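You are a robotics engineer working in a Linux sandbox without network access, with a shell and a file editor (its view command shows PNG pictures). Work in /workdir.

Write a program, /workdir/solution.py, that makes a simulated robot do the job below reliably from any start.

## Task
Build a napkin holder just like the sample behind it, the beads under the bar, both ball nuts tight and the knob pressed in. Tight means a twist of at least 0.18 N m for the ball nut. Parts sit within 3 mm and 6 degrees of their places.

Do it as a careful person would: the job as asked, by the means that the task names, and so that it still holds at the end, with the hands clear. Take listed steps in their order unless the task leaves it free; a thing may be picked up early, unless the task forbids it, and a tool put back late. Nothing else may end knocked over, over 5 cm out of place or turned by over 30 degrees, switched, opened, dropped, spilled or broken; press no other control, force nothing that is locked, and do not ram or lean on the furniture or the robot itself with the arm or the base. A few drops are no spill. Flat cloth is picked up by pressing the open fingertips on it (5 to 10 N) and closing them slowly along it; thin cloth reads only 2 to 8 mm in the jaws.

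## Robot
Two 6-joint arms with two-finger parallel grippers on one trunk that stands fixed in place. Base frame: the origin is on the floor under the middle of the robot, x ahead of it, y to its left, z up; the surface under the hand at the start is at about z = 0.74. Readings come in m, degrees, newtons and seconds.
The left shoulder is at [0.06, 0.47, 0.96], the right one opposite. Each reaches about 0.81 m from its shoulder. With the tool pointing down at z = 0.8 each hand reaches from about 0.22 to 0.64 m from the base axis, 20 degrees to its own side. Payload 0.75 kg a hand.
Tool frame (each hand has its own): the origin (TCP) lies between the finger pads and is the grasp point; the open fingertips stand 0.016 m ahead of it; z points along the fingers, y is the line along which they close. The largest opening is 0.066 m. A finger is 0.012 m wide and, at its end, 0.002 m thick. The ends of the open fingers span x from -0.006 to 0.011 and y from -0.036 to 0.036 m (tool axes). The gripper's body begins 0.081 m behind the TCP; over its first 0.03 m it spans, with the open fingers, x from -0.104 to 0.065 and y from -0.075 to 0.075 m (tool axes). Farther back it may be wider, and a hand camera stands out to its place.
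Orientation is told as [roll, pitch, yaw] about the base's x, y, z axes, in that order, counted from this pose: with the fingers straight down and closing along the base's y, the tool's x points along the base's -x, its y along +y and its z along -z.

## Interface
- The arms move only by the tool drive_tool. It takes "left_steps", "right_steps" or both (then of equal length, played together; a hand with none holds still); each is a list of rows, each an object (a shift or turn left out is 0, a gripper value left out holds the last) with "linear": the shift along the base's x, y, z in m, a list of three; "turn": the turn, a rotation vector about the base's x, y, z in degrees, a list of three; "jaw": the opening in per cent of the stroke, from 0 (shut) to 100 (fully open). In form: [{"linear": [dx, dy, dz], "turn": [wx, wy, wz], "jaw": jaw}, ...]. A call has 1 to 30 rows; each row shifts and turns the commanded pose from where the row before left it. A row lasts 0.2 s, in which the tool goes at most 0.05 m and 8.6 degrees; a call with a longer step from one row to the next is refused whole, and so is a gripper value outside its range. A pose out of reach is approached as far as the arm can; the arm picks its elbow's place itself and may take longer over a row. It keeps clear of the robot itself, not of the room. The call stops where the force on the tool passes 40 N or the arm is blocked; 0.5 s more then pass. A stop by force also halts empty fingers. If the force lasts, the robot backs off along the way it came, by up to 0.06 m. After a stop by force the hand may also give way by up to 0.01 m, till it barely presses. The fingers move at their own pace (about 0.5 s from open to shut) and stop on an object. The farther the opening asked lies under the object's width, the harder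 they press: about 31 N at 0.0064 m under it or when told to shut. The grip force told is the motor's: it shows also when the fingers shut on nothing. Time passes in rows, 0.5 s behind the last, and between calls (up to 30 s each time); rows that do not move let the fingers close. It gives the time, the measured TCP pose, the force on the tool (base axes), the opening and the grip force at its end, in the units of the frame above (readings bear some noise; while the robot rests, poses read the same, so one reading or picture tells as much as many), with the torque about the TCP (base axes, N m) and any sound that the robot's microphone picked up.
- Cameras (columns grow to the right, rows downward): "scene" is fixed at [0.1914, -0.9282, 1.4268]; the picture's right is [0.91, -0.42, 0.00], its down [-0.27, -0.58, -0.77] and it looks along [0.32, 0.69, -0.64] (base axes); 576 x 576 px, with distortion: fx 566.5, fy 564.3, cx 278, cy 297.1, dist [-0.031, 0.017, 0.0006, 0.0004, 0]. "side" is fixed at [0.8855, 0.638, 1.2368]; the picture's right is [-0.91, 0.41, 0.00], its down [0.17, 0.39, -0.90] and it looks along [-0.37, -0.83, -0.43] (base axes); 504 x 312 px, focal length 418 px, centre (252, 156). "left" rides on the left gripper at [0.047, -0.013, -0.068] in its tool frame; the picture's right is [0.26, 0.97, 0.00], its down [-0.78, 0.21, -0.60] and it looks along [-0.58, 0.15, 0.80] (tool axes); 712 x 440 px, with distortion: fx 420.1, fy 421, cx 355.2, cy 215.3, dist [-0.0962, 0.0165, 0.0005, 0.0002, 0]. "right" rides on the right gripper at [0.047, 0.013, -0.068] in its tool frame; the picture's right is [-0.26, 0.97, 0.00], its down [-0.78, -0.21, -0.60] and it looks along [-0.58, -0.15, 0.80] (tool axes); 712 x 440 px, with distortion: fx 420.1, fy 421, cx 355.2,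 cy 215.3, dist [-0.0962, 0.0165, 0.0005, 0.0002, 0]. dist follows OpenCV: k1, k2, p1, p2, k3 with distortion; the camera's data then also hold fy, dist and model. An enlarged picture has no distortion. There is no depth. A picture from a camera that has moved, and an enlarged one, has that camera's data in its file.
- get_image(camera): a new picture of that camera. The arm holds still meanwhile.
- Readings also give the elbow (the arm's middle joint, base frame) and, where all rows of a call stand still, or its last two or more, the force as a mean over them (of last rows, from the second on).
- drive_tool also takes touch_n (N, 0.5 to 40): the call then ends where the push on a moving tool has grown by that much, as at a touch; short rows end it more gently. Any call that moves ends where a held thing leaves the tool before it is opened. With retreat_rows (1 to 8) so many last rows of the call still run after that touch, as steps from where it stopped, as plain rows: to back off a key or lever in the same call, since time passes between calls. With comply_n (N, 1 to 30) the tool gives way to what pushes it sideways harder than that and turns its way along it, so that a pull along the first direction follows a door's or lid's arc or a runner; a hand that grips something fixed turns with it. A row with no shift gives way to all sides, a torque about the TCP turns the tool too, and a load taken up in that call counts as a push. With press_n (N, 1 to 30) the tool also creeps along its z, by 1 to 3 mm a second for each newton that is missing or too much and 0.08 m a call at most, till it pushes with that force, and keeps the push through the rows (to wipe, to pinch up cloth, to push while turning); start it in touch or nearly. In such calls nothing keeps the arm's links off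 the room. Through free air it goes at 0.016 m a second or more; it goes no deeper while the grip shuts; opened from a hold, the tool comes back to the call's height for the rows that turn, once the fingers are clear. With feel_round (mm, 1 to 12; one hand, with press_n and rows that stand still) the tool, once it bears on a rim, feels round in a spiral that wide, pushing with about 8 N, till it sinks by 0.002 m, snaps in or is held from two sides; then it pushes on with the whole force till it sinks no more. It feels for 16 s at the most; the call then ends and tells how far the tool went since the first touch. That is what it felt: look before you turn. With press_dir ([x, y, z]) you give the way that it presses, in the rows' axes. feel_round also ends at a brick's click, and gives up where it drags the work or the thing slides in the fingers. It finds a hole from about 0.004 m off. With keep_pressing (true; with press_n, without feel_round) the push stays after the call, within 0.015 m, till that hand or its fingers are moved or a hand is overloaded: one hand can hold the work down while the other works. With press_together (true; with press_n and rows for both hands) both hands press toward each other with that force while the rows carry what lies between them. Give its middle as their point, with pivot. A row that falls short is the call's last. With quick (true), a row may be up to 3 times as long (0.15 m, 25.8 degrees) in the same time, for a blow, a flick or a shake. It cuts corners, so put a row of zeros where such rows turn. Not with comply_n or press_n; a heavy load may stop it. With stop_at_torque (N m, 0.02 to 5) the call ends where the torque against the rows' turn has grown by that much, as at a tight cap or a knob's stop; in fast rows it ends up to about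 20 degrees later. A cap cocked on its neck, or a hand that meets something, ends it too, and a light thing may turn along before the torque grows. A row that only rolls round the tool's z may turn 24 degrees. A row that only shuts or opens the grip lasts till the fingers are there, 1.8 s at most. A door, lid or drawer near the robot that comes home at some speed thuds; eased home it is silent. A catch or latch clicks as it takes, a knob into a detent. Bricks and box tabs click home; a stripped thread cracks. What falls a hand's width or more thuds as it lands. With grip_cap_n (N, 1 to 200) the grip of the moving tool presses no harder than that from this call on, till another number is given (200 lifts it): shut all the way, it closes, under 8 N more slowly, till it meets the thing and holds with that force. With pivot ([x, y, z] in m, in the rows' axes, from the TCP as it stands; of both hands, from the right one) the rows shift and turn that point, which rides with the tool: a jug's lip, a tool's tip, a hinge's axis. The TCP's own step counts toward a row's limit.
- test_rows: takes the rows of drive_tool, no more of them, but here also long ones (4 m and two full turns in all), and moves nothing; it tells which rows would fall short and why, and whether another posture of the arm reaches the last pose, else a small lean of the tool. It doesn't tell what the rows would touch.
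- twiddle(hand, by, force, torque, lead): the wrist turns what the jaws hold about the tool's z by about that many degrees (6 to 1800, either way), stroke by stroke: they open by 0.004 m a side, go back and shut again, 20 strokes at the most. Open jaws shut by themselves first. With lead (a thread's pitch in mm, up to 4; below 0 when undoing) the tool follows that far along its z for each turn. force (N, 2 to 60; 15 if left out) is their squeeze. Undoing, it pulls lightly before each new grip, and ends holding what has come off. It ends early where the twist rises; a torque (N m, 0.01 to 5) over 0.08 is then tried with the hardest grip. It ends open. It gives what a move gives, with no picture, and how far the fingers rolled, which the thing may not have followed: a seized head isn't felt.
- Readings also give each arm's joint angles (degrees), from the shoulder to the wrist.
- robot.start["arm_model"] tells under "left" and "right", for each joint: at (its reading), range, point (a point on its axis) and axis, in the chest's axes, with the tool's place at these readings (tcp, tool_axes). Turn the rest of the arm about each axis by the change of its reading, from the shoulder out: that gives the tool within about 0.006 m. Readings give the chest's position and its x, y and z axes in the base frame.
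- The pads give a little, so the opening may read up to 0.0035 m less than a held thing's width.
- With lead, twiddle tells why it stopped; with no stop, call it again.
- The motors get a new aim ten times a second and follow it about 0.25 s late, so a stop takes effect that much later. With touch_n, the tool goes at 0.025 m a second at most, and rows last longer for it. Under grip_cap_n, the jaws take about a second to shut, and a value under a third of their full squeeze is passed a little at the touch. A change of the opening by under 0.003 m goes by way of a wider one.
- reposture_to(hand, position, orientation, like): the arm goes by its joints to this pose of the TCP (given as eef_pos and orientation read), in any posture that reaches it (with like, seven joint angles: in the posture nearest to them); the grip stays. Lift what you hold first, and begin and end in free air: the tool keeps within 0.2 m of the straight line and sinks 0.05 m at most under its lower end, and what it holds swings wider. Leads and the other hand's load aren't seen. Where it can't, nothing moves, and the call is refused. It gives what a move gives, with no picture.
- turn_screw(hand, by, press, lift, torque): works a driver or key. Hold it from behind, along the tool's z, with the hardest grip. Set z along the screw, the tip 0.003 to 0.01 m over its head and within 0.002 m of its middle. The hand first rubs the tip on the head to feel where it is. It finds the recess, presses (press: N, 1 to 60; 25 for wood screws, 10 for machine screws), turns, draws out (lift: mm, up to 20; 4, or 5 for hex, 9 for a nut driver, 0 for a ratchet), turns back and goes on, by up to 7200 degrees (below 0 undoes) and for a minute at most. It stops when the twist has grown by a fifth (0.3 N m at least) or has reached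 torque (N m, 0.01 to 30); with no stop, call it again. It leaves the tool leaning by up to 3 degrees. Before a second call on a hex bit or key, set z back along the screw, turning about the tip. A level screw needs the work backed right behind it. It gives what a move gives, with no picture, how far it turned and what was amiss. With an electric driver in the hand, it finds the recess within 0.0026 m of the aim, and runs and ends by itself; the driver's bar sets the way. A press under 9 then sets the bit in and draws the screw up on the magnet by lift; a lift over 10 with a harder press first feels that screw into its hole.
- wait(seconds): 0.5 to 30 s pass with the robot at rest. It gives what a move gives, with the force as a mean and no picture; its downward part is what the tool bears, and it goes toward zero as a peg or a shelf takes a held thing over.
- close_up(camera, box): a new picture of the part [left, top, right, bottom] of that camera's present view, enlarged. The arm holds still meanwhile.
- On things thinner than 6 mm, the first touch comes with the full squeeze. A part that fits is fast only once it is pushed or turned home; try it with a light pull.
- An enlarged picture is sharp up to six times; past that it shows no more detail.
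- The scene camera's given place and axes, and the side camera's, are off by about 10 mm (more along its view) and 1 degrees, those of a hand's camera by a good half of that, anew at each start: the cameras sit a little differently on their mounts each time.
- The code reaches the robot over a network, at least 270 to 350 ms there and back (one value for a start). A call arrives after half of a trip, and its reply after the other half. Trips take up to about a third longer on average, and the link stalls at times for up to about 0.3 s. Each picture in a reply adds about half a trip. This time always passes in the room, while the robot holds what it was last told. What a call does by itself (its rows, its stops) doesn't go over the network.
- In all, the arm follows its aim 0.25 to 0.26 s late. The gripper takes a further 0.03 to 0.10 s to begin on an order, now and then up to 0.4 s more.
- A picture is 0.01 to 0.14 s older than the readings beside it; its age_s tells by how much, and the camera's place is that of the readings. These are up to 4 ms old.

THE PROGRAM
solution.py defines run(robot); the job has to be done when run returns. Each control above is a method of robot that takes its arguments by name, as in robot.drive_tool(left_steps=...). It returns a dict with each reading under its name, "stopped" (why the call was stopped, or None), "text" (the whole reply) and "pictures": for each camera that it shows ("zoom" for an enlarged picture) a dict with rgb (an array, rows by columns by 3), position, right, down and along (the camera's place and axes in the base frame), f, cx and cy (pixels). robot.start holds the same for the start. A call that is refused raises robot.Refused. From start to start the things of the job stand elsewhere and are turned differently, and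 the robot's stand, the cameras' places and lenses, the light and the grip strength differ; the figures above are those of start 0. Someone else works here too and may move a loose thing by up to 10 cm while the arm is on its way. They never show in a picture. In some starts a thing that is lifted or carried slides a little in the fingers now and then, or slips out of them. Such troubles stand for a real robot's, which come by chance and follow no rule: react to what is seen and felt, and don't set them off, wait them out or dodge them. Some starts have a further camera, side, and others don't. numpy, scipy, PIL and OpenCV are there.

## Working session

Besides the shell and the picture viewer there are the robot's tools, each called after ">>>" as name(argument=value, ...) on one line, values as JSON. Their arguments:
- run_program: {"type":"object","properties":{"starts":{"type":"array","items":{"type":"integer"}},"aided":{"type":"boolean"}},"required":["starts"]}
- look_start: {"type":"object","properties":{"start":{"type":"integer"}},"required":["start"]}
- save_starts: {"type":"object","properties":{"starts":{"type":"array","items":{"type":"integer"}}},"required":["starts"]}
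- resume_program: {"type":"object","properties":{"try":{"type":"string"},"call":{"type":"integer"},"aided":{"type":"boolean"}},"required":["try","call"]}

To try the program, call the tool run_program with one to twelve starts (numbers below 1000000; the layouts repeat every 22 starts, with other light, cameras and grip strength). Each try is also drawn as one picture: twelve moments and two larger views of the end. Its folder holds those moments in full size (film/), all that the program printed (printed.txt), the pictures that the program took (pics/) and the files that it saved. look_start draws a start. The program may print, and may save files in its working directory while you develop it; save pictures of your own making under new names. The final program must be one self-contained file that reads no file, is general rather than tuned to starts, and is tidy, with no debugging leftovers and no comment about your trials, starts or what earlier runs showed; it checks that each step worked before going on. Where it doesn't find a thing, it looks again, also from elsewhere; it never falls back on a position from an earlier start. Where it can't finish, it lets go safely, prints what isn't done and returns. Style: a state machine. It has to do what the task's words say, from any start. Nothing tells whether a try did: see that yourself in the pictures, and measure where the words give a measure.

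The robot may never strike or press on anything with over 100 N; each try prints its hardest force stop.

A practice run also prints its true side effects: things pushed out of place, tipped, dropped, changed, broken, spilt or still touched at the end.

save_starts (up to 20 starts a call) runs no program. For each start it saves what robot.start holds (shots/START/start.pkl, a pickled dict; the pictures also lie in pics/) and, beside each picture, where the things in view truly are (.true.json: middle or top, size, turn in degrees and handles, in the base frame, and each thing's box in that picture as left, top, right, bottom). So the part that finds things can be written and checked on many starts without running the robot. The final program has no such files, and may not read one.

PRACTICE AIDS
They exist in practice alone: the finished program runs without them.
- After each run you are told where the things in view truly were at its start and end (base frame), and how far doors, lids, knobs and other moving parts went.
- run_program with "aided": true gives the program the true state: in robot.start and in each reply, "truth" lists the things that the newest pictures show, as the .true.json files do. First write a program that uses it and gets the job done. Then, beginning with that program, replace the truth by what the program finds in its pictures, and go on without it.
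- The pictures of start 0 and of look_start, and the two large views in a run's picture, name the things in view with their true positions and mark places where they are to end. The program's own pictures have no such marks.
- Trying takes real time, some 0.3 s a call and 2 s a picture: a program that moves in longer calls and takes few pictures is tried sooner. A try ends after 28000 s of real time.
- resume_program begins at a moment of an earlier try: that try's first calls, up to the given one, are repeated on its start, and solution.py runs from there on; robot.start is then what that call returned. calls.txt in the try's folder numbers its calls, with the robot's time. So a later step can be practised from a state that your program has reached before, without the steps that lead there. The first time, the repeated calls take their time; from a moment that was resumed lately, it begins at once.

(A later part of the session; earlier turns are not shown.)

>>> run_program(starts=[21,18,16,6,1,11,13,20])

```text
start 21: the program ran to its end; ended at 1366 s after 700 calls; force stops 0; side effects: none; picture: runs/019_start21/film.png
truly, at the start (base frame, m): holder base middle [0.429, -0.132, 0.796], turned 9.0 degrees; teal bead middle [0.307, 0.201, 0.762], turned -89.0 degrees; teal bead middle [0.309, 0.145, 0.762], turned -89.0 degrees; teal weight bar middle [0.555, -0.436, 0.76], turned 146.0 degrees; name plate middle [0.524, 0.122, 0.774], turned -89.0 degrees; dark spindle middle [0.452, 0.204, 0.786], turned -89.0 degrees; dark spindle middle [0.456, 0.036, 0.786], turned -89.0 degrees; dark spindle middle [0.383, 0.147, 0.786], turned -89.0 degrees; dark spindle middle [0.385, 0.091, 0.786], turned -89.0 degrees; pale spindle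 middle [0.453, 0.148, 0.786], turned -89.0 degrees; pale spindle middle [0.455, 0.092, 0.786], turned -89.0 degrees; pale spindle middle [0.382, 0.203, 0.786], turned -89.0 degrees; pale spindle middle [0.386, 0.035, 0.786], turned -89.0 degrees; top rail middle [0.434, -0.43, 0.762], turned -87.0 degrees; top rail middle [0.393, -0.579, 0.758], turned 87.0 degrees; brass collar middle [0.294, -0.196, 0.744], turned 146.0 degrees
truly, at the end (base frame, m): holder base middle [0.413, -0.122, 0.796], turned 11.0 degrees; teal bead middle [0.491, -0.107, 0.766], turned -94.0 degrees; teal bead middle [0.335, -0.137, 0.766], turned -19.0 degrees; teal weight bar middle [0.412, -0.122, 0.778], turned -169.0 degrees; name plate middle [0.427, -0.191, 0.778], turned -169.0 degrees; dark spindle middle [0.323, -0.079, 0.79], turned -126.0 degrees; dark spindle middle [0.346, -0.196, 0.79], turned -5.0 degrees; dark spindle middle [0.48, -0.048, 0.79], turned 146.0 degrees; dark spindle middle [0.503, -0.166, 0.79], turned -96.0 degrees; pale spindle middle [0.328, -0.107, 0.79], turned -83.0 degrees; pale spindle middle [0.497, -0.137, 0.79], turned -34.0 degrees; pale spindle middle [0.485, -0.077, 0.79], turned 130.0 degrees; pale spindle middle [0.341, -0.168, 0.79], turned 116.0 degrees; top rail middle [0.491, -0.108, 0.826], turned -80.0 degrees; top rail middle [0.334, -0.137, 0.826], turned -80.0 degrees; brass collar middle [0.492, -0.107, 0.836], turned 74.0 degrees
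the bead cannot be put there as it is held
the ball nut is not on its rod
the ball nut has slid in the fingers
Not done: ball nut, ball nut, knob

start 18: the program ran to its end; ended at 2087 s after 1011 calls; force stops 0; side effects: nh rail1 is still touched; picture: runs/019_start18/film.png
truly, at the start (base frame, m): holder base middle [0.38, -0.099, 0.796], turned 5.0 degrees; teal bead middle [0.265, 0.253, 0.762], turned -78.0 degrees; teal bead middle [0.283, 0.194, 0.762], turned -90.0 degrees; teal weight bar middle [0.653, -0.444, 0.757], turned -78.0 degrees; name plate middle [0.497, 0.165, 0.774], turned -90.0 degrees; dark spindle middle [0.428, 0.249, 0.786], turned -90.0 degrees; dark spindle middle [0.427, 0.081, 0.786], turned -90.0 degrees; dark spindle middle [0.358, 0.194, 0.786], turned -90.0 degrees; dark spindle middle [0.357, 0.138, 0.786], turned -90.0 degrees; pale spindle middle [0.428, 0.193, 0.786], turned -90.0 degrees; pale spindle middle [0.427, 0.137, 0.786], turned -90.0 degrees; pale spindle middle [0.358, 0.25, 0.786], turned -90.0 degrees; pale spindle middle [0.357, 0.082, 0.786], turned -90.0 degrees; top rail middle [0.541, -0.394, 0.762], turned 88.0 degrees; top rail middle [0.456, -0.428, 0.762], turned 63.0 degrees; brass collar middle [0.547, 0.258, 0.744], turned 145.0 degrees
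truly, at the end (base frame, m): holder base middle [0.287, -0.092, 0.796], turned 33.0 degrees; teal bead middle [0.354, -0.049, 0.766], turned -36.0 degrees; teal bead middle [0.22, -0.134, 0.766], turned 171.0 degrees; teal weight bar middle [0.287, -0.092, 0.778], turned 33.0 degrees; name plate middle [0.324, -0.15, 0.778], turned -148.0 degrees; dark spindle middle [0.189, -0.083, 0.79], turned -73.0 degrees; dark spindle middle [0.251, -0.186, 0.79], turned 46.0 degrees; dark spindle middle [0.322, 0.002, 0.79], turned 18.0 degrees; dark spindle middle [0.387, -0.099, 0.79], turned -12.0 degrees; pale spindle middle [0.204, -0.108, 0.79], turned -73.0 degrees; pale spindle middle [0.371, -0.075, 0.79], turned -131.0 degrees; pale spindle middle [0.338, -0.023, 0.79], turned 18.0 degrees; pale spindle middle [0.237, -0.161, 0.79], turned -42.0 degrees; top rail middle [0.354, -0.049, 0.826], turned 122.0 degrees; top rail middle [0.221, -0.135, 0.826], turned 120.0 degrees; brass collar middle [0.22, -0.135, 0.836], turned 148.0 degrees
the bead cannot be put there as it is held
a collar is not where it was
stopped in row 2 (left hand): the held thing left the tool; the commanded pose is now the measured one
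the collar cannot be put there as it is held
the ball nut is not on its rod
the ball nut is not on its rod
the ball nut is not on its rod
a ball nut is nowhere to be seen
a ball nut is nowhere to be seen
Not done: ball nut, ball nut, knob

start 16: the program ran to its end; ended at 2877 s after 1573 calls; force stops 0; side effects: none; picture: runs/019_start16/film.png
truly, at the start (base frame, m): holder base middle [0.467, -0.163, 0.796], turned -77.0 degrees; teal bead middle [0.335, 0.235, 0.762], turned -88.0 degrees; teal bead middle [0.338, 0.179, 0.762], turned -88.0 degrees; teal weight bar middle [0.526, -0.413, 0.762], turned -88.0 degrees; name plate middle [0.554, 0.159, 0.774], turned -88.0 degrees; dark spindle middle [0.48, 0.24, 0.786], turned -88.0 degrees; dark spindle middle [0.487, 0.072, 0.786], turned -88.0 degrees; dark spindle middle [0.413, 0.182, 0.786], turned -88.0 degrees; dark spindle middle [0.415, 0.126, 0.786], turned -88.0 degrees; pale spindle middle [0.482, 0.184, 0.786], turned -88.0 degrees; pale spindle middle [0.485, 0.128, 0.786], turned -88.0 degrees; pale spindle middle [0.41, 0.238, 0.786], turned -88.0 degrees; pale spindle middle [0.417, 0.07, 0.786], turned -88.0 degrees; top rail middle [0.593, -0.372, 0.751], turned 94.0 degrees; top rail middle [0.319, -0.592, 0.746], turned -144.0 degrees; brass collar middle [0.398, 0.004, 0.744], turned 174.0 degrees
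truly, at the end (base frame, m): holder base middle [0.47, -0.133, 0.796], turned -68.0 degrees; teal bead middle [0.439, -0.059, 0.766], turned -3.0 degrees; teal weight bar middle [0.47, -0.132, 0.778], turned -68.0 degrees; name plate middle [0.405, -0.16, 0.778], turned -67.0 degrees; dark spindle middle [0.384, -0.082, 0.79], turned -52.0 degrees; dark spindle middle [0.445, -0.23, 0.79], turned 7.0 degrees; dark spindle middle [0.495, -0.036, 0.79], turned 67.0 degrees; dark spindle middle [0.556, -0.185, 0.79], turned -51.0 degrees; pale spindle middle [0.529, -0.195, 0.79], turned -113.0 degrees; pale spindle middle [0.41, -0.071, 0.79], turned -143.0 degrees; pale spindle middle [0.468, -0.047, 0.79], turned 7.0 degrees; pale spindle middle [0.472, -0.219, 0.79], turned -139.0 degrees; top rail middle [0.439, -0.059, 0.826], turned 23.0 degrees; top rail middle [0.5, -0.208, 0.826], turned -157.0 degrees; brass collar middle [0.462, -0.061, 0.768], turned -174.0 degrees; brass collar middle [0.5, -0.208, 0.836], turned -80.0 degrees
the bead cannot be put there as it is held
the left hand cannot get there
the rail does not go in
the ball nut is not on its rod
solution.py:1004: RuntimeWarning: invalid value encountered in divide
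  return self.play([{"turn": (self.axis * angle / count / DEG).tolist()}] * count, **options)
the ball nut is not on its rod
the ball nut is not on its rod
the ball nut is not on its rod
the ball nut is not on its rod
the base is not where it was drawn
the ball nut is not on its rod
a ball nut is not where it was
the ball nut is not on its rod
a ball nut is not where it was
the knob is not in its place

start 6: the program ran to its end; ended at 1584 s after 875 calls; force stops 1, the hardest at 40 N; side effects: none; picture: runs/019_start6/film.png
truly, at the start (base frame, m): holder base middle [0.406, -0.067, 0.796], turned 84.0 degrees; teal bead middle [0.288, 0.305, 0.762], turned -123.0 degrees; teal bead middle [0.306, 0.263, 0.762], turned -90.0 degrees; teal weight bar middle [0.476, -0.313, 0.762], turned -89.0 degrees; name plate middle [0.521, 0.235, 0.774], turned -90.0 degrees; dark spindle middle [0.451, 0.319, 0.786], turned -90.0 degrees; dark spindle middle [0.451, 0.151, 0.786], turned -90.0 degrees; dark spindle middle [0.381, 0.263, 0.786], turned -90.0 degrees; dark spindle middle [0.381, 0.207, 0.786], turned -90.0 degrees; pale spindle middle [0.451, 0.263, 0.786], turned -90.0 degrees; pale spindle middle [0.451, 0.207, 0.786], turned -90.0 degrees; pale spindle middle [0.381, 0.319, 0.786], turned -90.0 degrees; pale spindle middle [0.381, 0.151, 0.786], turned -90.0 degrees; top rail middle [0.561, -0.342, 0.755], turned -55.0 degrees; top rail middle [0.349, -0.385, 0.762], turned 74.0 degrees; brass collar middle [0.29, -0.006, 0.744], turned -122.0 degrees
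truly, at the end (base frame, m): holder base middle [0.432, -0.001, 0.796], turned 147.0 degrees; teal bead middle [0.499, -0.045, 0.766], turned 158.0 degrees; teal bead middle [0.365, 0.043, 0.766], turned 12.0 degrees; teal weight bar middle [0.432, -0.001, 0.778], turned -33.0 degrees; name plate middle [0.471, 0.057, 0.778], turned -34.0 degrees; dark spindle middle [0.398, 0.093, 0.79], turned -13.0 degrees; dark spindle middle [0.466, -0.095, 0.79], turned -135.0 degrees; dark spindle middle [0.531, 0.005, 0.79], turned -37.0 degrees; dark spindle middle [0.332, -0.007, 0.79], turned -48.0 degrees; pale spindle middle [0.348, 0.018, 0.79], turned -18.0 degrees; pale spindle middle [0.481, -0.071, 0.79], turned 27.0 degrees; pale spindle middle [0.382, 0.069, 0.79], turned -17.0 degrees; pale spindle middle [0.516, -0.019, 0.79], turned 28.0 degrees; top rail middle [0.365, 0.044, 0.826], turned 57.0 degrees; top rail middle [0.498, -0.045, 0.826], turned 57.0 degrees; brass collar middle [0.498, -0.045, 0.836], turned -111.0 degrees
the bead cannot be pressed
the collar cannot be put there as it is held
the ball nut is not on its rod
the right hand cannot get there
the ball nut is not on its rod
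a ball nut is not where it was
the base's rod cannot be reached
the base's rod cannot be reached
the base's rod cannot be reached
the base's rod cannot be reached
the base's rod cannot be reached
the base's rod cannot be reached
Not done: ball nut, knob

start 1: the program ran to its end; ended at 901 s after 464 calls; force stops 0; side effects: none; picture: runs/019_start1/film.png
truly, at the start (base frame, m): holder base middle [0.372, -0.15, 0.796], turned -72.0 degrees; teal bead middle [0.295, 0.243, 0.762], turned -144.0 degrees; teal bead middle [0.278, 0.209, 0.762], turned -94.0 degrees; teal weight bar middle [0.515, -0.44, 0.762], turned -94.0 degrees; name plate middle [0.49, 0.167, 0.774], turned -94.0 degrees; dark spindle middle [0.426, 0.255, 0.786], turned -94.0 degrees; dark spindle middle [0.415, 0.088, 0.786], turned -94.0 degrees; dark spindle middle [0.353, 0.204, 0.786], turned -94.0 degrees; dark spindle middle [0.349, 0.148, 0.786], turned -94.0 degrees; pale spindle middle [0.422, 0.199, 0.786], turned -94.0 degrees; pale spindle middle [0.419, 0.143, 0.786], turned -94.0 degrees; pale spindle middle [0.356, 0.26, 0.786], turned -94.0 degrees; pale spindle middle [0.345, 0.092, 0.786], turned -94.0 degrees; top rail middle [0.6, -0.4, 0.746], turned -89.0 degrees; top rail middle [0.379, -0.448, 0.762], turned 81.0 degrees; brass collar middle [0.475, 0.28, 0.76], turned -176.0 degrees
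truly, at the end (base frame, m): holder base middle [0.372, -0.148, 0.796], turned -73.0 degrees; teal bead middle [0.394, -0.224, 0.766], turned 120.0 degrees; teal bead middle [0.349, -0.07, 0.766], turned -56.0 degrees; teal weight bar middle [0.372, -0.148, 0.778], turned -74.0 degrees; name plate middle [0.305, -0.169, 0.782], turned -73.0 degrees; dark spindle middle [0.291, -0.088, 0.79], turned -110.0 degrees; dark spindle middle [0.337, -0.242, 0.79], turned -29.0 degrees; dark spindle middle [0.406, -0.054, 0.79], turned 16.0 degrees; dark spindle middle [0.452, -0.207, 0.79], turned -59.0 degrees; pale spindle middle [0.32, -0.08, 0.79], turned -88.0 degrees; pale spindle middle [0.424, -0.216, 0.79], turned -11.0 degrees; pale spindle middle [0.378, -0.062, 0.79], turned -60.0 degrees; pale spindle middle [0.365, -0.233, 0.79], turned -142.0 degrees; top rail middle [0.6, -0.4, 0.746], turned -89.0 degrees; top rail middle [0.379, -0.448, 0.762], turned 81.0 degrees; brass collar middle [0.464, 0.284, 0.76], turned -175.0 degrees
a bead is not where it was
the left hand cannot get there
the name plate does not go all the way down
Not done: name plate, rail, rail, collar, collar, ball nut, ball nut, knob

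start 11: the program ran to its end; ended at 2554 s after 1276 calls; force stops 0; side effects: none; picture: runs/019_start11/film.png
truly, at the start (base frame, m): holder base middle [0.541, -0.062, 0.796], turned -173.0 degrees; teal bead middle [0.368, 0.289, 0.762], turned -89.0 degrees; teal bead middle [0.38, 0.243, 0.762], turned -40.0 degrees; teal weight bar middle [0.641, -0.41, 0.761], turned 160.0 degrees; name plate middle [0.585, 0.208, 0.774], turned -89.0 degrees; dark spindle middle [0.513, 0.291, 0.786], turned -89.0 degrees; dark spindle middle [0.516, 0.123, 0.786], turned -89.0 degrees; dark spindle middle [0.444, 0.234, 0.786], turned -89.0 degrees; dark spindle middle [0.445, 0.178, 0.786], turned -89.0 degrees; pale spindle middle [0.514, 0.235, 0.786], turned -89.0 degrees; pale spindle middle [0.515, 0.179, 0.786], turned -89.0 degrees; pale spindle middle [0.443, 0.29, 0.786], turned -89.0 degrees; pale spindle middle [0.446, 0.122, 0.786], turned -89.0 degrees; top rail middle [0.531, -0.335, 0.762], turned 81.0 degrees; top rail middle [0.37, -0.031, 0.746], turned 74.0 degrees; brass collar middle [0.357, 0.115, 0.76], turned 86.0 degrees
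truly, at the end (base frame, m): holder base middle [0.485, -0.137, 0.796], turned 145.0 degrees; teal bead middle [0.42, -0.091, 0.766], turned 138.0 degrees; teal bead middle [0.55, -0.183, 0.766], turned -176.0 degrees; teal weight bar middle [0.484, -0.137, 0.778], turned -35.0 degrees; name plate middle [0.525, -0.079, 0.778], turned -35.0 degrees; dark spindle middle [0.585, -0.134, 0.79], turned 130.0 degrees; dark spindle middle [0.385, -0.141, 0.79], turned 130.0 degrees; dark spindle middle [0.453, -0.042, 0.79], turned -170.0 degrees; dark spindle middle [0.516, -0.232, 0.79], turned 158.0 degrees; pale spindle middle [0.402, -0.117, 0.79], turned 131.0 degrees; pale spindle middle [0.437, -0.066, 0.79], turned 130.0 degrees; pale spindle middle [0.568, -0.157, 0.79], turned 105.0 degrees; pale spindle middle [0.532, -0.208, 0.79], turned -108.0 degrees; top rail middle [0.419, -0.091, 0.826], turned 55.0 degrees; top rail middle [0.55, -0.182, 0.826], turned 55.0 degrees; brass collar middle [0.419, -0.091, 0.836], turned -166.0 degrees
the bead does not go in
the bead cannot be pressed
the left hand cannot get there
the left hand cannot get there
the left hand cannot get there
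the pale spindle slipped out of the fingers
the rail slipped out of the fingers
a collar is not where it was
the fingers did not close on the ball nut
the ball nut is not on its rod
a ball nut is not where it was
the ball nut is not on its rod
a ball nut is not where it was
solution.py:1004: RuntimeWarning: invalid value encountered in divide
  return self.play([{"turn": (self.axis * angle / count / DEG).tolist()}] * count, **options)
the ball nut is not on its rod
a ball nut is not where it was
the ball nut is not on its rod
the ball nut is not on its rod
the ball nut is not on its rod
Not done: ball nut, knob

start 13: the program ran to its end; ended at 2303 s after 1168 calls; force stops 0; side effects: none; picture: runs/019_start13/film.png
truly, at the start (base frame, m): holder base middle [0.556, -0.032, 0.796], turned -174.0 degrees; teal bead middle [0.414, 0.318, 0.762], turned 101.0 degrees; teal bead middle [0.405, 0.247, 0.762], turned -95.0 degrees; teal weight bar middle [0.639, -0.322, 0.762], turned -32.0 degrees; name plate middle [0.617, 0.201, 0.774], turned -95.0 degrees; dark spindle middle [0.554, 0.291, 0.786], turned -95.0 degrees; dark spindle middle [0.54, 0.123, 0.786], turned -95.0 degrees; dark spindle middle [0.48, 0.241, 0.786], turned -95.0 degrees; dark spindle middle [0.475, 0.185, 0.786], turned -95.0 degrees; pale spindle middle [0.549, 0.235, 0.786], turned -95.0 degrees; pale spindle middle [0.545, 0.179, 0.786], turned -95.0 degrees; pale spindle middle [0.484, 0.296, 0.786], turned -95.0 degrees; pale spindle middle [0.47, 0.129, 0.786], turned -95.0 degrees; top rail middle [0.473, -0.241, 0.762], turned 91.0 degrees; top rail middle [0.432, -0.462, 0.762], turned -7.0 degrees; brass collar middle [0.325, 0.123, 0.744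], turned 19.0 degrees
truly, at the end (base frame, m): holder base middle [0.387, -0.12, 0.796], turned 161.0 degrees; teal bead middle [0.462, -0.146, 0.766], turned 133.0 degrees; teal bead middle [0.311, -0.093, 0.766], turned 170.0 degrees; teal weight bar middle [0.386, -0.12, 0.778], turned -19.0 degrees; name plate middle [0.409, -0.053, 0.778], turned -19.0 degrees; dark spindle middle [0.331, -0.037, 0.79], turned -156.0 degrees; dark spindle middle [0.292, -0.15, 0.79], turned -126.0 degrees; dark spindle middle [0.482, -0.089, 0.79], turned 116.0 degrees; dark spindle middle [0.443, -0.202, 0.79], turned 117.0 degrees; pale spindle middle [0.453, -0.175, 0.79], turned -34.0 degrees; pale spindle middle [0.301, -0.123, 0.79], turned 115.0 degrees; pale spindle middle [0.321, -0.064, 0.79], turned 177.0 degrees; pale spindle middle [0.472, -0.117, 0.79], turned 176.0 degrees; top rail middle [0.463, -0.146, 0.826], turned 71.0 degrees; top rail middle [0.312, -0.094, 0.826], turned 71.0 degrees; brass collar middle [0.462, -0.145, 0.836], turned -10.0 degrees
a bead is not where it was
the dark spindle does not go in
the ball nut is not on its rod
the ball nut is not on its rod
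the fingers did not close on the ball nut
solution.py:1004: RuntimeWarning: invalid value encountered in divide
  return self.play([{"turn": (self.axis * angle / count / DEG).tolist()}] * count, **options)

start 20: the program ran to its end; ended at 782 s after 415 calls; force stops 0; side effects: none; picture: runs/019_start20/film.png
truly, at the start (base frame, m): holder base middle [0.507, -0.21, 0.796], turned -85.0 degrees; teal bead middle [0.334, 0.161, 0.762], turned -91.0 degrees; teal bead middle [0.346, 0.115, 0.762], turned 59.0 degrees; teal weight bar middle [0.636, -0.497, 0.756], turned -134.0 degrees; name plate middle [0.548, 0.074, 0.774], turned -91.0 degrees; dark spindle middle [0.479, 0.159, 0.786], turned -91.0 degrees; dark spindle middle [0.477, -0.009, 0.786], turned -91.0 degrees; dark spindle middle [0.408, 0.104, 0.786], turned -91.0 degrees; dark spindle middle [0.408, 0.048, 0.786], turned -91.0 degrees; pale spindle middle [0.478, 0.103, 0.786], turned -91.0 degrees; pale spindle middle [0.478, 0.047, 0.786], turned -91.0 degrees; pale spindle middle [0.409, 0.16, 0.786], turned -91.0 degrees; pale spindle middle [0.407, -0.008, 0.786], turned -91.0 degrees; top rail middle [0.383, -0.293, 0.746], turned 87.0 degrees; top rail middle [0.367, -0.627, 0.751], turned 0.0 degrees; brass collar middle [0.624, 0.082, 0.744], turned 154.0 degrees
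truly, at the end (base frame, m): holder base middle [0.502, -0.213, 0.796], turned -83.0 degrees; teal bead middle [0.492, -0.133, 0.766], turned -148.0 degrees; teal bead middle [0.511, -0.291, 0.766], turned 71.0 degrees; teal weight bar middle [0.501, -0.212, 0.778], turned -83.0 degrees; name plate middle [0.547, 0.074, 0.774], turned -91.0 degrees; dark spindle middle [0.478, 0.158, 0.786], turned -91.0 degrees; dark spindle middle [0.571, -0.285, 0.79], turned -68.0 degrees; dark spindle middle [0.461, -0.137, 0.79], turned -158.0 degrees; dark spindle middle [0.451, -0.299, 0.79], turned -172.0 degrees; pale spindle middle [0.478, 0.103, 0.786], turned -91.0 degrees; pale spindle middle [0.48, -0.296, 0.79], turned -144.0 degrees; pale spindle middle [0.408, 0.159, 0.786], turned -91.0 degrees; pale spindle middle [0.541, -0.289, 0.79], turned -159.0 degrees; top rail middle [0.383, -0.293, 0.746], turned 87.0 degrees; top rail middle [0.367, -0.627, 0.751], turned 0.0 degrees; brass collar middle [0.624, 0.082, 0.744], turned 154.0 degrees
the dark spindle does not go in
the right hand cannot get there
the dark spindle has slid in the fingers
the dark spindle has slid in the fingers
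the dark spindle has slid in the fingers
the dark spindle has slid in the fingers
the dark spindle has slid in the fingers
the dark spindle has slid in the fingers
the dark spindle has slid in the fingers
Not done: dark spindle, pale spindle, pale spindle, dark spindle, name plate, rail, rail, collar, collar, ball nut, ball nut, knob
```

```bash
cd /workdir; cat > tools/lg.sh <<'E'
#!/bin/bash
# lg.sh run first last [extra filter]
awk -v a=$2 -v b=$3 '{n=substr($1,2)+0} n>=a && n<=b' /workdir/runs/$1/out.txt | grep -v "stored\|\] search\|STATE\|${4:-zzzz}" | cut -c1-${W:-150}
E
chmod +x tools/lg.sh; for s in 21 18 16 6 11 13; do echo == $s; grep "MOVE ball\|TROUBLE.*nut\|MOVE knob\|CHECK ball\|CHECK knob" runs/019_start$s/out.txt | cut -c1-70 | head -12; done
```

```text
== 21
[613] MOVE ball nut right 0.6/0.6 True [ 0.29 -0.37  0.77] [ 0.34 -0.1
[655] TROUBLE the ball nut is not on its rod
[670] MOVE ball nut right 1.0/1.0 True [ 0.3  -0.51  0.77] [ 0.34 -0.1
[692] TROUBLE the ball nut has slid in the fingers
== 18
[698] MOVE ball nut right 0.0/0.0 True [ 0.37 -0.45  0.77] [ 0.3  -0.1
[730] TROUBLE the ball nut is not on its rod
[742] MOVE ball nut right 0.0/0.0 True [ 0.4  -0.33  0.77] [ 0.29 -0.1
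[769] TROUBLE the ball nut is not on its rod
[809] MOVE ball nut right 2.1/2.1 True [ 0.25 -0.36  0.75] [ 0.25 -0.1
[837] TROUBLE the ball nut is not on its rod
[909] TROUBLE a ball nut is nowhere to be seen
[1010] TROUBLE a ball nut is nowhere to be seen
== 16
[780] MOVE ball nut right 0.1/0.1 True [ 0.33 -0.35  0.77] [ 0.48 -0.2
[825] TROUBLE the ball nut is not on its rod
[901] TROUBLE the ball nut is not on its rod
[991] TROUBLE the ball nut is not on its rod
[1068] TROUBLE the ball nut is not on its rod
[1145] TROUBLE the ball nut is not on its rod
[1245] CHECK ball nut 1.3
[1245] MOVE ball nut right 0.2/0.3 True [ 0.33 -0.49  0.77] [ 0.43 -0.
[1298] TROUBLE the ball nut is not on its rod
[1312] MOVE ball nut left 0.4/4.5 False [ 0.39 -0.01  0.75] [ 0.3  -0.
[1314] TROUBLE a ball nut is not where it was
[1388] TROUBLE the ball nut is not on its rod
== 6
[559] MOVE ball nut right 0.0/0.0 True [ 0.27 -0.25  0.77] [ 0.38 -0.1
[614] TROUBLE the ball nut is not on its rod
[659] CHECK ball nut 0.4
[659] MOVE ball nut right 0.9/1.4 True [ 0.27 -0.37  0.77] [0.36 0.01 
[693] MOVE ball nut right 0.0/5.6 False [ 0.35 -0.    0.94] [0.26 0.05
[703] MOVE ball nut left 0.3/0.3 True [0.26 0.04 0.75] [0.36 0.01 0.85
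[730] TROUBLE the ball nut is not on its rod
[781] TROUBLE a ball nut is not where it was
== 11
[770] MOVE ball nut right 0.0/0.0 True [ 0.38 -0.4   0.77] [ 0.49 -0.1
[798] TROUBLE the fingers did not close on the ball nut
[880] CHECK ball nut 0.3
[880] MOVE ball nut right 0.0/0.0 True [ 0.4  -0.27  0.77] [ 0.33 -0.0
[912] TROUBLE the ball nut is not on its rod
[924] MOVE ball nut right 0.3/4.4 False [ 0.28 -0.07  0.75] [ 0.47 -0.
[926] TROUBLE a ball nut is not where it was
[967] TROUBLE the ball nut is not on its rod
[979] MOVE ball nut right 0.4/4.5 False [ 0.27 -0.07  0.75] [ 0.38 -0.
[981] TROUBLE a ball nut is not where it was
[1036] TROUBLE the ball nut is not on its rod
[1076] MOVE ball nut right 0.2/4.3 False [ 0.3  -0.08  0.75] [ 0.47 -0
== 13
[840] MOVE ball nut right 0.0/0.0 True [ 0.39 -0.41  0.77] [ 0.33 -0.0
[882] TROUBLE the ball nut is not on its rod
[949] TROUBLE the ball nut is not on its rod
[1018] CHECK ball nut 1.4
[1018] MOVE ball nut right 0.0/0.0 True [ 0.37 -0.26  0.77] [ 0.46 -0.
[1049] TROUBLE the fingers did not close on the ball nut
[1147] CHECK ball nut 2.1
[1147] MOVE knob right 0.0/0.0 True [ 0.39 -0.35  0.76] [ 0.38 -0.12  
[1167] CHECK knob -4.2
```

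```bash
cd /workdir; for s in 21 18 16 6 1 11 13 20; do echo $s $(stat -c %y runs/019_start$s/snap_0003_calibrate.pkl | cut -c12-19) $(stat -c %y runs/019_start$s/out.txt | cut -c12-19) $(grep STATE runs/019_start$s/out.txt | tail -1) $(ls runs/019_start$s/pics/*.png | wc -l); done; du -sh runs; df -h /workdir | tail -1; tools/lg.sh 019_start21 613 700 "\] go \|look"
```

```text
21 18:37:22 19:13:02 [696] STATE leave t=1346 cpu=31 133
18 18:37:23 20:01:45 [1010] STATE leave t=2082 cpu=64 275
16 18:37:13 20:15:24 [1573] STATE leave t=2871 cpu=86 443
6 18:36:28 19:28:26 [875] STATE leave t=1539 cpu=63 286
1 18:37:21 19:00:16 [463] STATE leave t=895 cpu=26 107
11 18:36:25 19:56:08 [1274] STATE leave t=2542 cpu=78 372
13 18:36:30 19:50:53 [1167] STATE leave t=2297 cpu=58 257
20 18:36:28 18:58:00 [411] STATE leave t=769 cpu=21 86
2.9G	runs
/dev/vda        252G  4.6G   77G   6% /
[613] inspect collar 0.84 0.85/105 [ 0.71  0.05 -0.21 -0.23 -0.19  0.  ]
[613] CHECK collar -0.2
[613] MOVE ball nut right 0.6/0.6 True [ 0.29 -0.37  0.77] [ 0.34 -0.14  0.85]
[616] refind ball nut 0.99 1.00/64 [-1.63 -1.3  -0.05 -0.01  0.    0.03]
[619]   settle 2 [-0.32  0.12 -0.17] [-0.09 -0.06  0.15]
[620] down [ 0.32 -0.44 -0.06 -0.15  0.06 -0.23] [1.  0.9 2.6]
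[621] grip 23.5 26.4 [ 0.28 -0.89 -0.38 -0.32 -0.11 -0.47] [1.2 0.4 0.8]
[625] hold ball nut [(0.89, 43)] [ 0.88  0.17 -0.63  0.04 -0.39 -0.03]
[627] hold ball nut [(0.95, 41)] [ 0.39  0.1  -0.55  0.04 -0.61 -0.01]
[631]   settle 4 [-0.57 -0.51 -0.81] [-0.07  0.06  0.13]
[632] sink [ 0.6   0.27 -3.67] [ 1.4 -0.9  1.5] 0.0
[636] on [0.58 0.5  6.54] [-1.9 -3.5 15.3]
[637] turned [0.24 1.27 4.4 ] [-2.1 -2.1  9. ]
[640] inspect ball nut 0.94 0.95/58 [ 0.1  -0.13  6.06  0.31 -0.61  0.  ]
[645] inspect ball nut 0.80 0.87/58 [-1.88  0.55  7.37 -0.27 -1.5  -0.  ]
[650] inspect ball nut 0.75 0.91/63 [-2.51 -1.15  7.35  0.93 -2.39 -0.  ]
[655] inspect ball nut 0.41 0.46/62 [ 1.28 -0.5  10.25  0.71 -0.13 -0.  ]
[655] TROUBLE the ball nut is not on its rod
[670] confirm base 0.79/793 [-8.96  1.67 -3.9   0.15  0.25  2.73]
[670] confirm rack 0.91/330 [-0.46  0.72 -4.54 -0.22  0.14  0.04]
[670] confirm tray 1.00/250 [ 0.43  0.39 -0.82 -0.06  0.13 -0.02]
[670] MOVE ball nut right 1.0/1.0 True [ 0.3  -0.51  0.77] [ 0.34 -0.14  0.85]
[672] refind ball nut 0.99 1.00/64 [-2.01 -1.67 -0.02 -0.01  0.01  0.05]
[673]   settle 0 [-0.65  0.33 -0.8 ] [-0.03  0.25 -0.22]
[674] down [ 0.77 -0.14 -0.47 -0.21 -0.16  0.08] [ 0.7 -0.8  1.9]
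[675] grip 22.9 27.3 [-0.12  0.13 -0.58 -0.15  0.03  0.08] [ 0.3 -0.9  1. ]
[679] hold ball nut [(0.9, 46)] [ 0.43 -0.11 -0.55 -0.2   4.32  0.03]
[681] hold ball nut [(0.91, 47)] [-0.02  0.08 -0.7   0.01  1.8  -0.01]
[688]   settle 7 [ 0.46 -0.41 -0.26] [-0.2   0.13  0.03]
[692] hold ball nut [(0.19, 40), (0.92, 44)] [ -2.02   0.24 -11.05   0.07  -3.07  -0.04]
[692] TROUBLE the ball nut has slid in the fingers
[696] NO ROUTE ball nut
[697]   ! right stopped in row 29 (right hand): the force on the tool changed by as much as was asked; the commanded pose now lies on the row's line, 
```

```bash
cd /workdir/tools; python3 t_calls.py 019_start21 632 655 | cut -c1-175; python3 t_calls.py 019_start21 689 692 | cut -c1-175; python3 t_z.py 019_start21 90 2 4 627 640 645 650 655 692
```

```text
632 r 5 cmd [ -0.1   0.1 -10.3] [0. 0. 0.] got [ -0.1   0.  -10.5] q [  51.6   23.3   95.8   -3.8   59.8 -160.2] F [ 1.4 -0.9  1.5] w23.2 t1212.6 
633 r 2 cmd [-0.   0.  -2.8] [0. 0. 0.] got [ 0.  -0.4 -0.9] q [  51.7   23.4   95.8   -3.9   59.7 -160.2] F [-0.2 -1.3  9.4] w23.2 t1213.9 
634 r 2 cmd [-0.  0. -2.] [0. 0. 0.] got [ 0.1  0.1 -0.1] q [  51.7   23.3   96.    -3.9   59.4 -160.2] F [-0.2 -1.5 12.8] w23.2 t1215.1 
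635 r 2 cmd [-0.   0.  -1.9] [0. 0. 0.] got [ 0.   0.  -0.1] q [  51.7   23.3   96.1   -3.9   59.4 -160.1] F [-1.3 -2.2 14.1] w23.2 t1216.4 
636 r 2 cmd [-0.   0.  -1.6] [0. 0. 0.] got [ 0.   0.1 -0.1] q [  51.7   23.3   96.1   -3.9   59.2 -160.1] F [-1.9 -3.5 15.3] w23.2 t1217.5 
637 r 24 cmd [0. 0. 0.] [  20.2   -4.1 -321.4] got [ 0.   0.3 -2.4] q [ 51.7  23.5  96.2  -4.   58.9 161. ] F [-2.1 -2.1  9. ] w22.7 t1223.2 
638 r 1 cmd [0. 0. 0.] [0 0 0] got [-0.7 -0.4 -4.7] q [ 51.7  24.   96.4  -3.8  58.4 161.7] F [0.4 0.9 0.5] w33.0 t1224.4 
639 r 14 cmd [0. 0. 0.] [-20.3   4.1 323. ] got [-0.8 -1.2 -2.9] q [  51.7   24.3   96.6   -3.9   58.5 -160.9] F [-0.3  0.3  1.3] w33.0 t1228.0 
641 r 1 cmd [0. 0. 0.] [0 0 0] got [-0.7 -0.1 -0.3] q [  51.8   24.3   96.6   -4.    58.6 -161.3] F [-0.8  0.2  0.2] w21.3 t1229.8 
642 r 17 cmd [0. 0. 0.] [  20.2   -4.1 -322.7] got [-2.3 -0.3 -1.6] q [ 51.9  24.5  96.7  -3.7  58.7 160.8] F [-1.4 -0.3  2.1] w21.2 t1237.2 
643 r 1 cmd [0. 0. 0.] [0 0 0] got [ 0.9 -0.2  0.1] q [ 51.9  24.5  96.7  -3.9  58.7 161.4] F [-0.6 -1.5  0.1] w33.1 t1238.4 
644 r 14 cmd [0. 0. 0.] [-20.2   4.1 322.8] got [0.6 0.9 0.1] q [  51.9   24.5   96.7   -4.    58.4 -161.2] F [-0.4 -0.5  0.6] w33.1 t1242.2 
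646 r 1 cmd [0. 0. 0.] [0 0 0] got [-0.5  0.5 -0.1] q [  51.9   24.5   96.7   -3.8   58.4 -161.7] F [-0.6 -0.9  0.4] w21.4 t1244.1 
647 r 17 cmd [0. 0. 0.] [  20.3   -4.1 -323.1] got [-1.3 -0.9 -1.1] q [ 52.   24.5  96.8  -3.8  58.5 161.5] F [-0.7 -0.6 -0.7] w21.4 t1251.9 
648 r 1 cmd [0. 0. 0.] [0 0 0] got [0.4 0.5 0. ] q [ 52.   24.5  96.8  -3.8  58.4 161.7] F [-0.8 -0.5  0.3] w33.1 t1253.6 
649 r 14 cmd [0. 0. 0.] [-20.3   4.1 323. ] got [ 0.4 -0.3  0.1] q [  51.9   24.5   96.8   -3.9   58.4 -161.3] F [-1.2 -0.7 -0.5] w33.1 t1257.3 
651 r 1 cmd [0. 0. 0.] [0 0 0] got [-0.2  0.1 -0.1] q [  51.9   24.6   96.8   -3.8   58.4 -161.6] F [-0.9 -1.9  0. ] w21.3 t1259.1 
652 r 17 cmd [0. 0. 0.] [  20.3   -4.1 -323. ] got [-1.4 -0.3 -0.8] q [ 52.   24.7  96.8  -3.6  58.6 161.4] F [-1.5 -0.9 -0.5] w21.1 t1265.8 
653 r 1 cmd [0. 0. 0.] [0 0 0] got [0.1 0.  0. ] q [ 52.   24.7  96.8  -3.7  58.5 161.7] F [ 0.3 -0.8  0.3] w33.2 t1266.9 
654 r 14 cmd [0. 0. 0.] [-20.3   4.1 323.1] got [1.  0.2 0.4] q [  52.    24.6   96.8   -3.8   58.4 -160.9] F [-0.9 -0.4 -1.4] w33.2 t1270.6 
689 r 6 cmd [ 0.1 -0.1 18. ] [0. 0. 0.] got [-2.7 -2.3  0.9] q [  50.7   25.6   89.8   -0.7   71.  -164.6] F [-1.9 -1.5  0.2] w21.0 t1331.3 
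690 r 6 cmd [ 0.1 -0.1 16.4] [0. 0. 0.] got [-1.  -1.2  7. ] q [  50.7   25.6   88.5   -0.8   73.6 -164.6] F [ 0.5  0.  -2.6] w21.0 t1333.4 
691 r 5 cmd [ -7.3  -0.9 -32.7] [-0.7  1.2 -0. ] got [ 3.2  3.2 -8. ] q [  50.6   25.7   89.9   -0.6   70.  -164.7] F [ 2.7 -0.6 15.4] w21.1 t1335.1 
```

View /workdir/view/out.png

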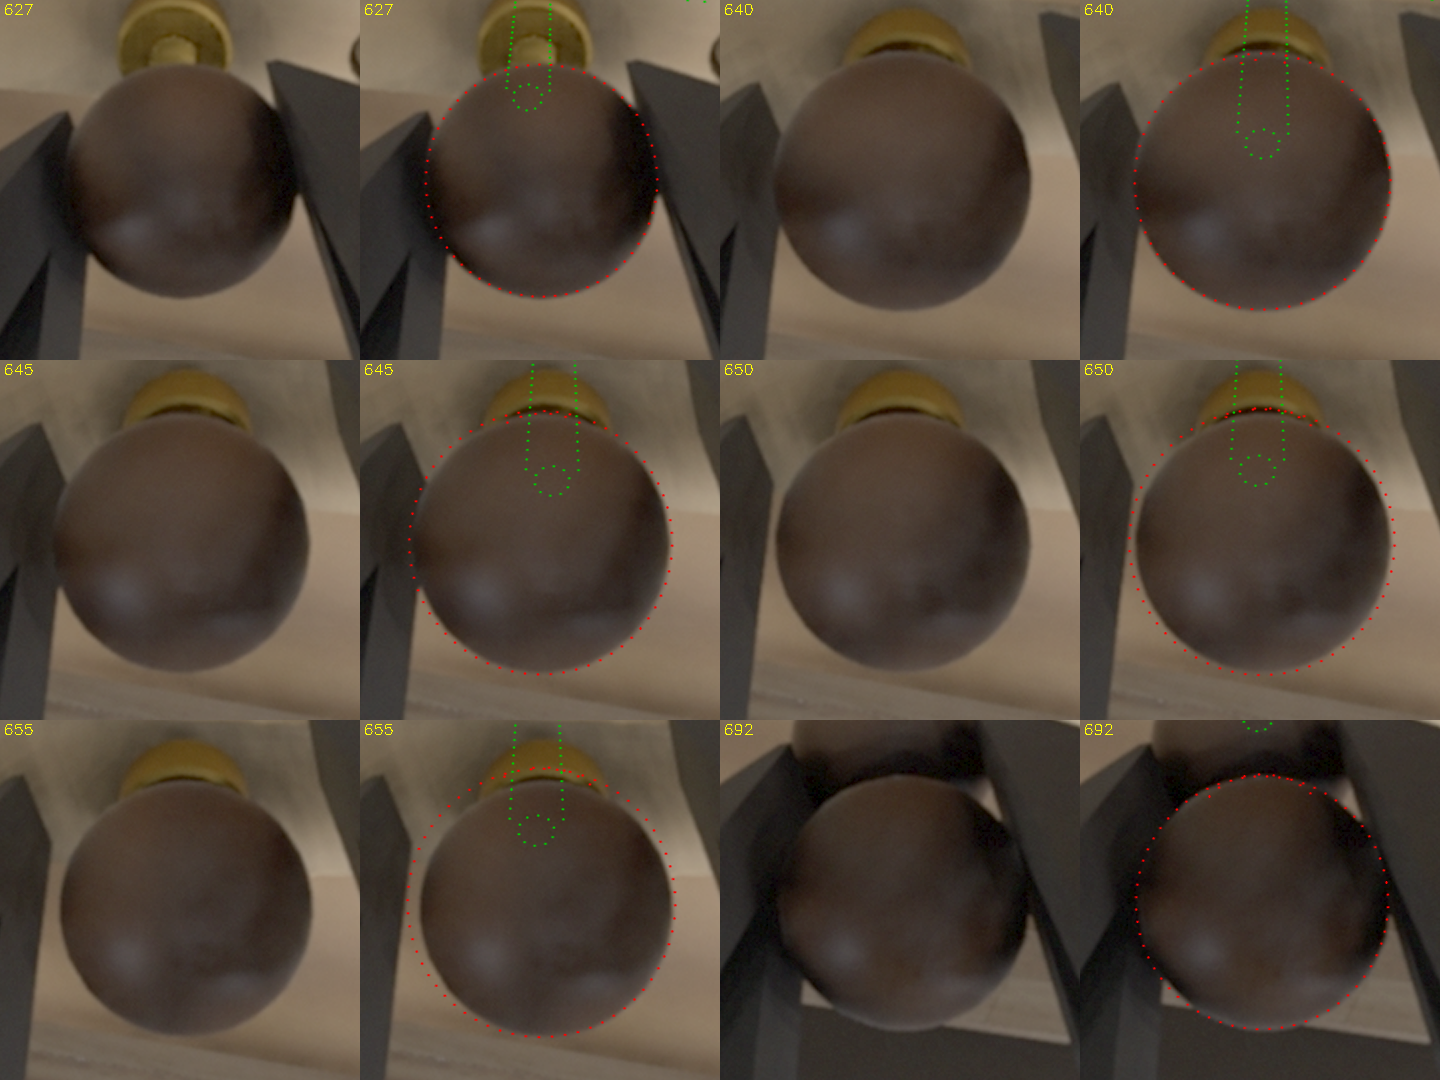

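```bash
cd /workdir; tools/lg.sh 019_start6 614 660 "\] go \|look\|settle\|confirm"; echo; tools/lg.sh 019_start13 949 1170 "\] go \|look\|settle\|confirm" | awk '{ if ($2=="twist") {printf "%s:%s/%s ", $3, $(NF-6), $(NF-2)} else print "\n" $0 }' | grep -v "^$" | tr -d '[]' | cut -c1-900
```

```text
[614] inspect ball nut 0.41 0.42/64 [ 0.52 -0.75  6.84  0.47  0.27 -0.01]
[614] TROUBLE the ball nut is not on its rod
[615]   ! right None {'stops so far': '1, the hardest at 40 N'} [3.9 0.1 1.4] w 33.0
[616]   ! right None {'stops so far': '1, the hardest at 40 N'} [ 3.3 -0.8  2.2] w 33.0
[630]   ! right None {'stops so far': '1, the hardest at 40 N'} [-3.3 -3.1 -0.9] w 65.4
[631] inspect ball nut 0.94 0.94/53 [-0.14  0.03 -0.56 -0.18 -0.07 -0.  ]
[632]   ! right None {'stops so far': '1, the hardest at 40 N'} [-3.  -3.6 -0.5] w 32.9
[634]   ! right None {'stops so far': '1, the hardest at 40 N'} [ 0.  -1.   2.1] w 32.9
[635]   ! right None {'stops so far': '1, the hardest at 40 N'} [0.9 0.3 1.3] w 32.9
[636]   ! right None {'stops so far': '1, the hardest at 40 N'} [1.1 0.8 1.7] w 32.9
[636] down [-0.21  0.59 -0.44 -0.26  0.06 -0.13] [1.1 0.8 1.7]
[637]   ! right None {'stops so far': '1, the hardest at 40 N'} [0.1 0.6 1. ] w 32.9
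[638] inspect ball nut 0.84 0.86/67 [ 0.78  0.45  0.98 -0.32  0.55 -0.  ]
[639]   ! right None {'stops so far': '1, the hardest at 40 N'} [ 2.3 -0.1  3.4] w 23.7
[640]   ! right None {'stops so far': '1, the hardest at 40 N'} [ 0.3 -0.5  8.4] w 23.7
[641]   ! right None {'stops so far': '1, the hardest at 40 N'} [ 4.5  2.6 11.6] w 22.8
[641]   twist -138 [-0.06  0.05  0.19] [ 4.5  2.6 11.6] w 22.8
[642]   ! right None {'stops so far': '1, the hardest at 40 N'} [3.7 0.3 9.1] w 22.9
[642]   twist -136 [ 0.   -0.11  0.26] [3.7 0.3 9.1] w 22.9
[643]   ! right None {'stops so far': '1, the hardest at 40 N'} [ 5.5  3.2 11.3] w 22.9
[643]   twist -132 [-0.11 -0.02  0.29] [ 5.5  3.2 11.3] w 22.9
[644]   ! right None {'stops so far': '1, the hardest at 40 N'} [4.  1.7 8.1] w 22.9
[644]   twist -129 [ 0.01 -0.14  0.22] [4.  1.7 8.1] w 22.9
[645]   ! right None {'stops so far': '1, the hardest at 40 N'} [4.8 2.1 7.8] w 22.9
[645]   twist -127 [-0.08 -0.08  0.27] [4.8 2.1 7.8] w 22.9
[646]   ! right None {'stops so far': '1, the hardest at 40 N'} [3.5 1.5 8.8] w 23.1
[646]   twist -123 [-0.03 -0.08  0.3 ] [3.5 1.5 8.8] w 23.1
[647]   ! right None {'stops so far': '1, the hardest at 40 N'} [ 1.7 -1.1  6.1] w 23.1
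[647]   twist -120 [ 0.18 -0.12  0.23] [ 1.7 -1.1  6.1] w 23.1
[648]   ! right None {'stops so far': '1, the hardest at 40 N'} [ 4.7  2.2 10.3] w 23.2
[648]   twist -117 [0.   0.   0.25] [ 4.7  2.2 10.3] w 23.2
[649]   ! right None {'stops so far': '1, the hardest at 40 N'} [4.4 3.  8.4] w 23.2
[649]   twist -114 [-0.07  0.06  0.26] [4.4 3.  8.4] w 23.2
[650]   ! right None {'stops so far': '1, the hardest at 40 N'} [4.8 1.9 7.9] w 23.3
[650]   twist -111 [0.02 0.01 0.25] [4.8 1.9 7.9] w 23.3
[651]   ! right None {'stops so far': '1, the hardest at 40 N'} [3.9 2.3 8. ] w 23.4
[651]   twist -108 [-0.07  0.1   0.25] [3.9 2.3 8. ] w 23.4
[652]   ! right None {'stops so far': '1, the hardest at 40 N'} [3.8 0.5 8. ] w 23.5
[652]   twist -104 [-0.01  0.02  0.04] [3.8 0.5 8. ] w 23.5
[653]   ! right None {'stops so far': '1, the hardest at 40 N'} [ 1.7 -3.1  9.5] w 22.1
[653]   twist -80 [ 0.06 -0.06  0.36] [ 1.7 -3.1  9.5] w 22.1
[654]   ! right None {'stops so far': '1, the hardest at 40 N'} [ 0.6 -4.   6.5] w 22.1
[654]   twist -78 [ 0.1  -0.09  0.41] [ 0.6 -4.   6.5] w 22.1
[655]   ! right None {'stops so far': '1, the hardest at 40 N'} [ 1.2 -3.8  6.5] w 22.1
[656]   ! right None {'stops so far': '1, the hardest at 40 N'} [-1.1 -3.1  0.5] w 22.1
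[657]   ! right None {'stops so far': '1, the hardest at 40 N'} [-2.3 -1.4 -0.6] w 32.7
[658]   ! right None {'stops so far': '1, the hardest at 40 N'} [ 0.7 -0.4 -2.1] w 32.7
[659] inspect ball nut 0.87 0.88/64 [ 0.81 -0.05  0.41  0.04  0.58  0.  ]
[659] CHECK ball nut 0.4
[659] MOVE ball nut right 0.9/1.4 True [ 0.27 -0.37  0.77] [0.36 0.01 0.85]
[660]   ! right None {'stops so far': '1, the hardest at 40 N'} [ 0.  -1.4 -2.1] w 32.7

949 inspect ball nut 0.43 0.43/70 -0.29  0.2   8.69  0.3   0.11  0.05
949 TROUBLE the ball nut is not on its rod
1001 inspect ball nut 0.12 0.30/54 -0.03  0.04 -1.74  0.08 -0.05 -0.  
1001 inspect ball nut 0.91 0.94/54  0.09  0.22 -0.   -0.17  0.4  -0.  
1006 down -0.96 -0.15 -0.59 -0.06  0.19  0.11  0.7 -0.6  1.8
1008 inspect ball nut 0.95 0.97/64  0.78  0.38  0.38 -0.27  0.56 -0.  
-138:0.01/9.3 -115:-0.14/8.1 -112:-0.1/5.6 
1018 inspect ball nut 0.90 0.90/64  0.2  -0.18  1.43  0.14  0.14  0.01
1018 CHECK ball nut 1.4
1018 MOVE ball nut right 0.0/0.0 True  0.37 -0.26  0.77  0.46 -0.14  0.85
1021 refind ball nut 0.99 1.00/64 -3.03 -0.3   0.07 -0.01  0.    0.04
1027 down  1.14  1.16 -0.38  0.14 -0.06 -0.01 1.2 1.  1.4
1028 grip 23.7 27.8  1.56  1.38 -0.77  0.27 -0.28 -0.01 1.4 0.1 2.9
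1031 hold ball nut (1.0, 40)  0.44  0.18 -1.07  0.05 -0.21 -0.01
1033 hold ball nut (0.97, 40)  0.32  0.14 -0.6   0.04 -0.15 -0.  
1037 sink 0.18 0.1  0.57 1.  0.3 2.7 0.0
1038 sink -0.76  0.04 -2.53 1.1 0.1 0.6 2.5
1039 sink -0.36 -0.8  -4.53 -0.2  0.   3.3 5.0
1043 on  0.02 -0.84  6.52  0.6 -1.1 12.1
1044 turned -0.53  0.62  3.96  0.9 -0.2 11.2
1047 inspect ball nut 0.91 0.93/57  0.45  0.65  6.24 -0.55 -0.18  0.01
1049 TROUBLE the fingers did not close on the ball nut
1073 down -0.83 -0.44  0.78 -0.07  0.05  0.09  0.5 -0.5  1.4
1075 inspect ball nut 0.94 0.98/66  0.57  1.28  5.29 -0.89 -0.13  0.01
1082 inspect ball nut 0.90 0.95/61  0.75  1.46  4.81 -1.11  0.19  0.01
1087 inspect ball nut 0.85 0.94/61  0.56  2.47  4.18 -1.77  0.23  0.01
1092 inspect ball nut 0.88 0.94/61  0.55  1.86  3.45 -1.19  0.15  0.02
1097 inspect ball nut 0.80 0.84/65  0.89  1.11  2.46 -0.79  0.63  0.  
1102 inspect ball nut 0.86 0.91/63  0.9   1.51  1.25 -1.07  0.64  0.  
-138:0.03/9.6 -114:0.06/8.7 -90:-0.17/5.8 -66:-0.1/5.1 -42:-0.23/6.3 -18:0.05/7.8 6:-0.07/4.6 30:-0.01/9.2 54:0.06/4.2 78:0.09/10.4 102:0.04/8.3 105:-0.03/8.1 129:-0.14/7.3 131:-0.14/6.2 135:0.05/9.3 138:0./8.8 141:-0.08/5.9 144:-0.02/5.5 146:0.3/6.9 150:0.05/7.2 152:-0.01/7.1 155:0.29/4.3 159:-0.11/4.2 
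1132 inspect ball nut 0.88 0.93/66  0.63  1.49  0.69 -1.06  0.45  0.  
-138:0.04/7.7 -135:0.01/7.6 -132:-0.02/5.8 -129:0.06/7.3 -126:-0.15/5.5 -123:0.31/ -120:-0.07/4.5 -96:0.43/6.7 
1147 inspect ball nut 0.89 0.93/68 -1.52 -0.26  2.12 -0.59 -1.53  0.04
1147 CHECK ball nut 2.1
1147 MOVE knob right 0.0/0.0 True  0.39 -0.35  0.76  0.38 -0.12  0.78
1150 refind knob 0.77 0.79/77 -3.44 -0.93 -0.11  0.9   2.06  0.05
1150   other 0.92 0.77 0.77/72 -3.13 -1.03  0.01 -0.18  0.01 -0.48
1153 down  0.2   0.55  0.57  0.08  0.04 -0.41  0.7 -0.8  1.2
1154 grip 20.3 28.0 -0.22  0.28  0.22  0.15 -0.2  -0.45  1.6 -0.3  5.4
1157 hold knob (0.73, 59), (0.79, 59) -1.71 -0.54  0.17  0.69 -7.42  0.04
1159 hold knob (0.81, 57) -0.13 -0.01  0.14  0.17 -0.58  0.02
1160 sink -0.12 -0.14 -1.7  0.8 0.4 4.3 0.0
1161 sink -1.28  0.02 -2.64 1.9 2.2 1.8 2.5
1162 sink -2.81 -1.45 -7.61 1.8 0.7 1.6 5.0
1162 in -2.81 -1.45  0.39  0.07 -0.1   0.   1.8 0.7 1.6
1162 before  383.62 -116.97  812.46
1163   ! right None {'heard': 'snap'}  4.9  4.7 15.3 w 20.3
1163 push 28  385.09 -116.27  810.68  4.9  4.7 15.3
1164 eased  384.24 -117.02  810.78 -1.3 -0.3 -0.6
1167 inspect knob 0.78 0.80/57 -0.04 -0.6  -4.24  1.24  0.01 -0.  
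1167 CHECK knob -4.2
```

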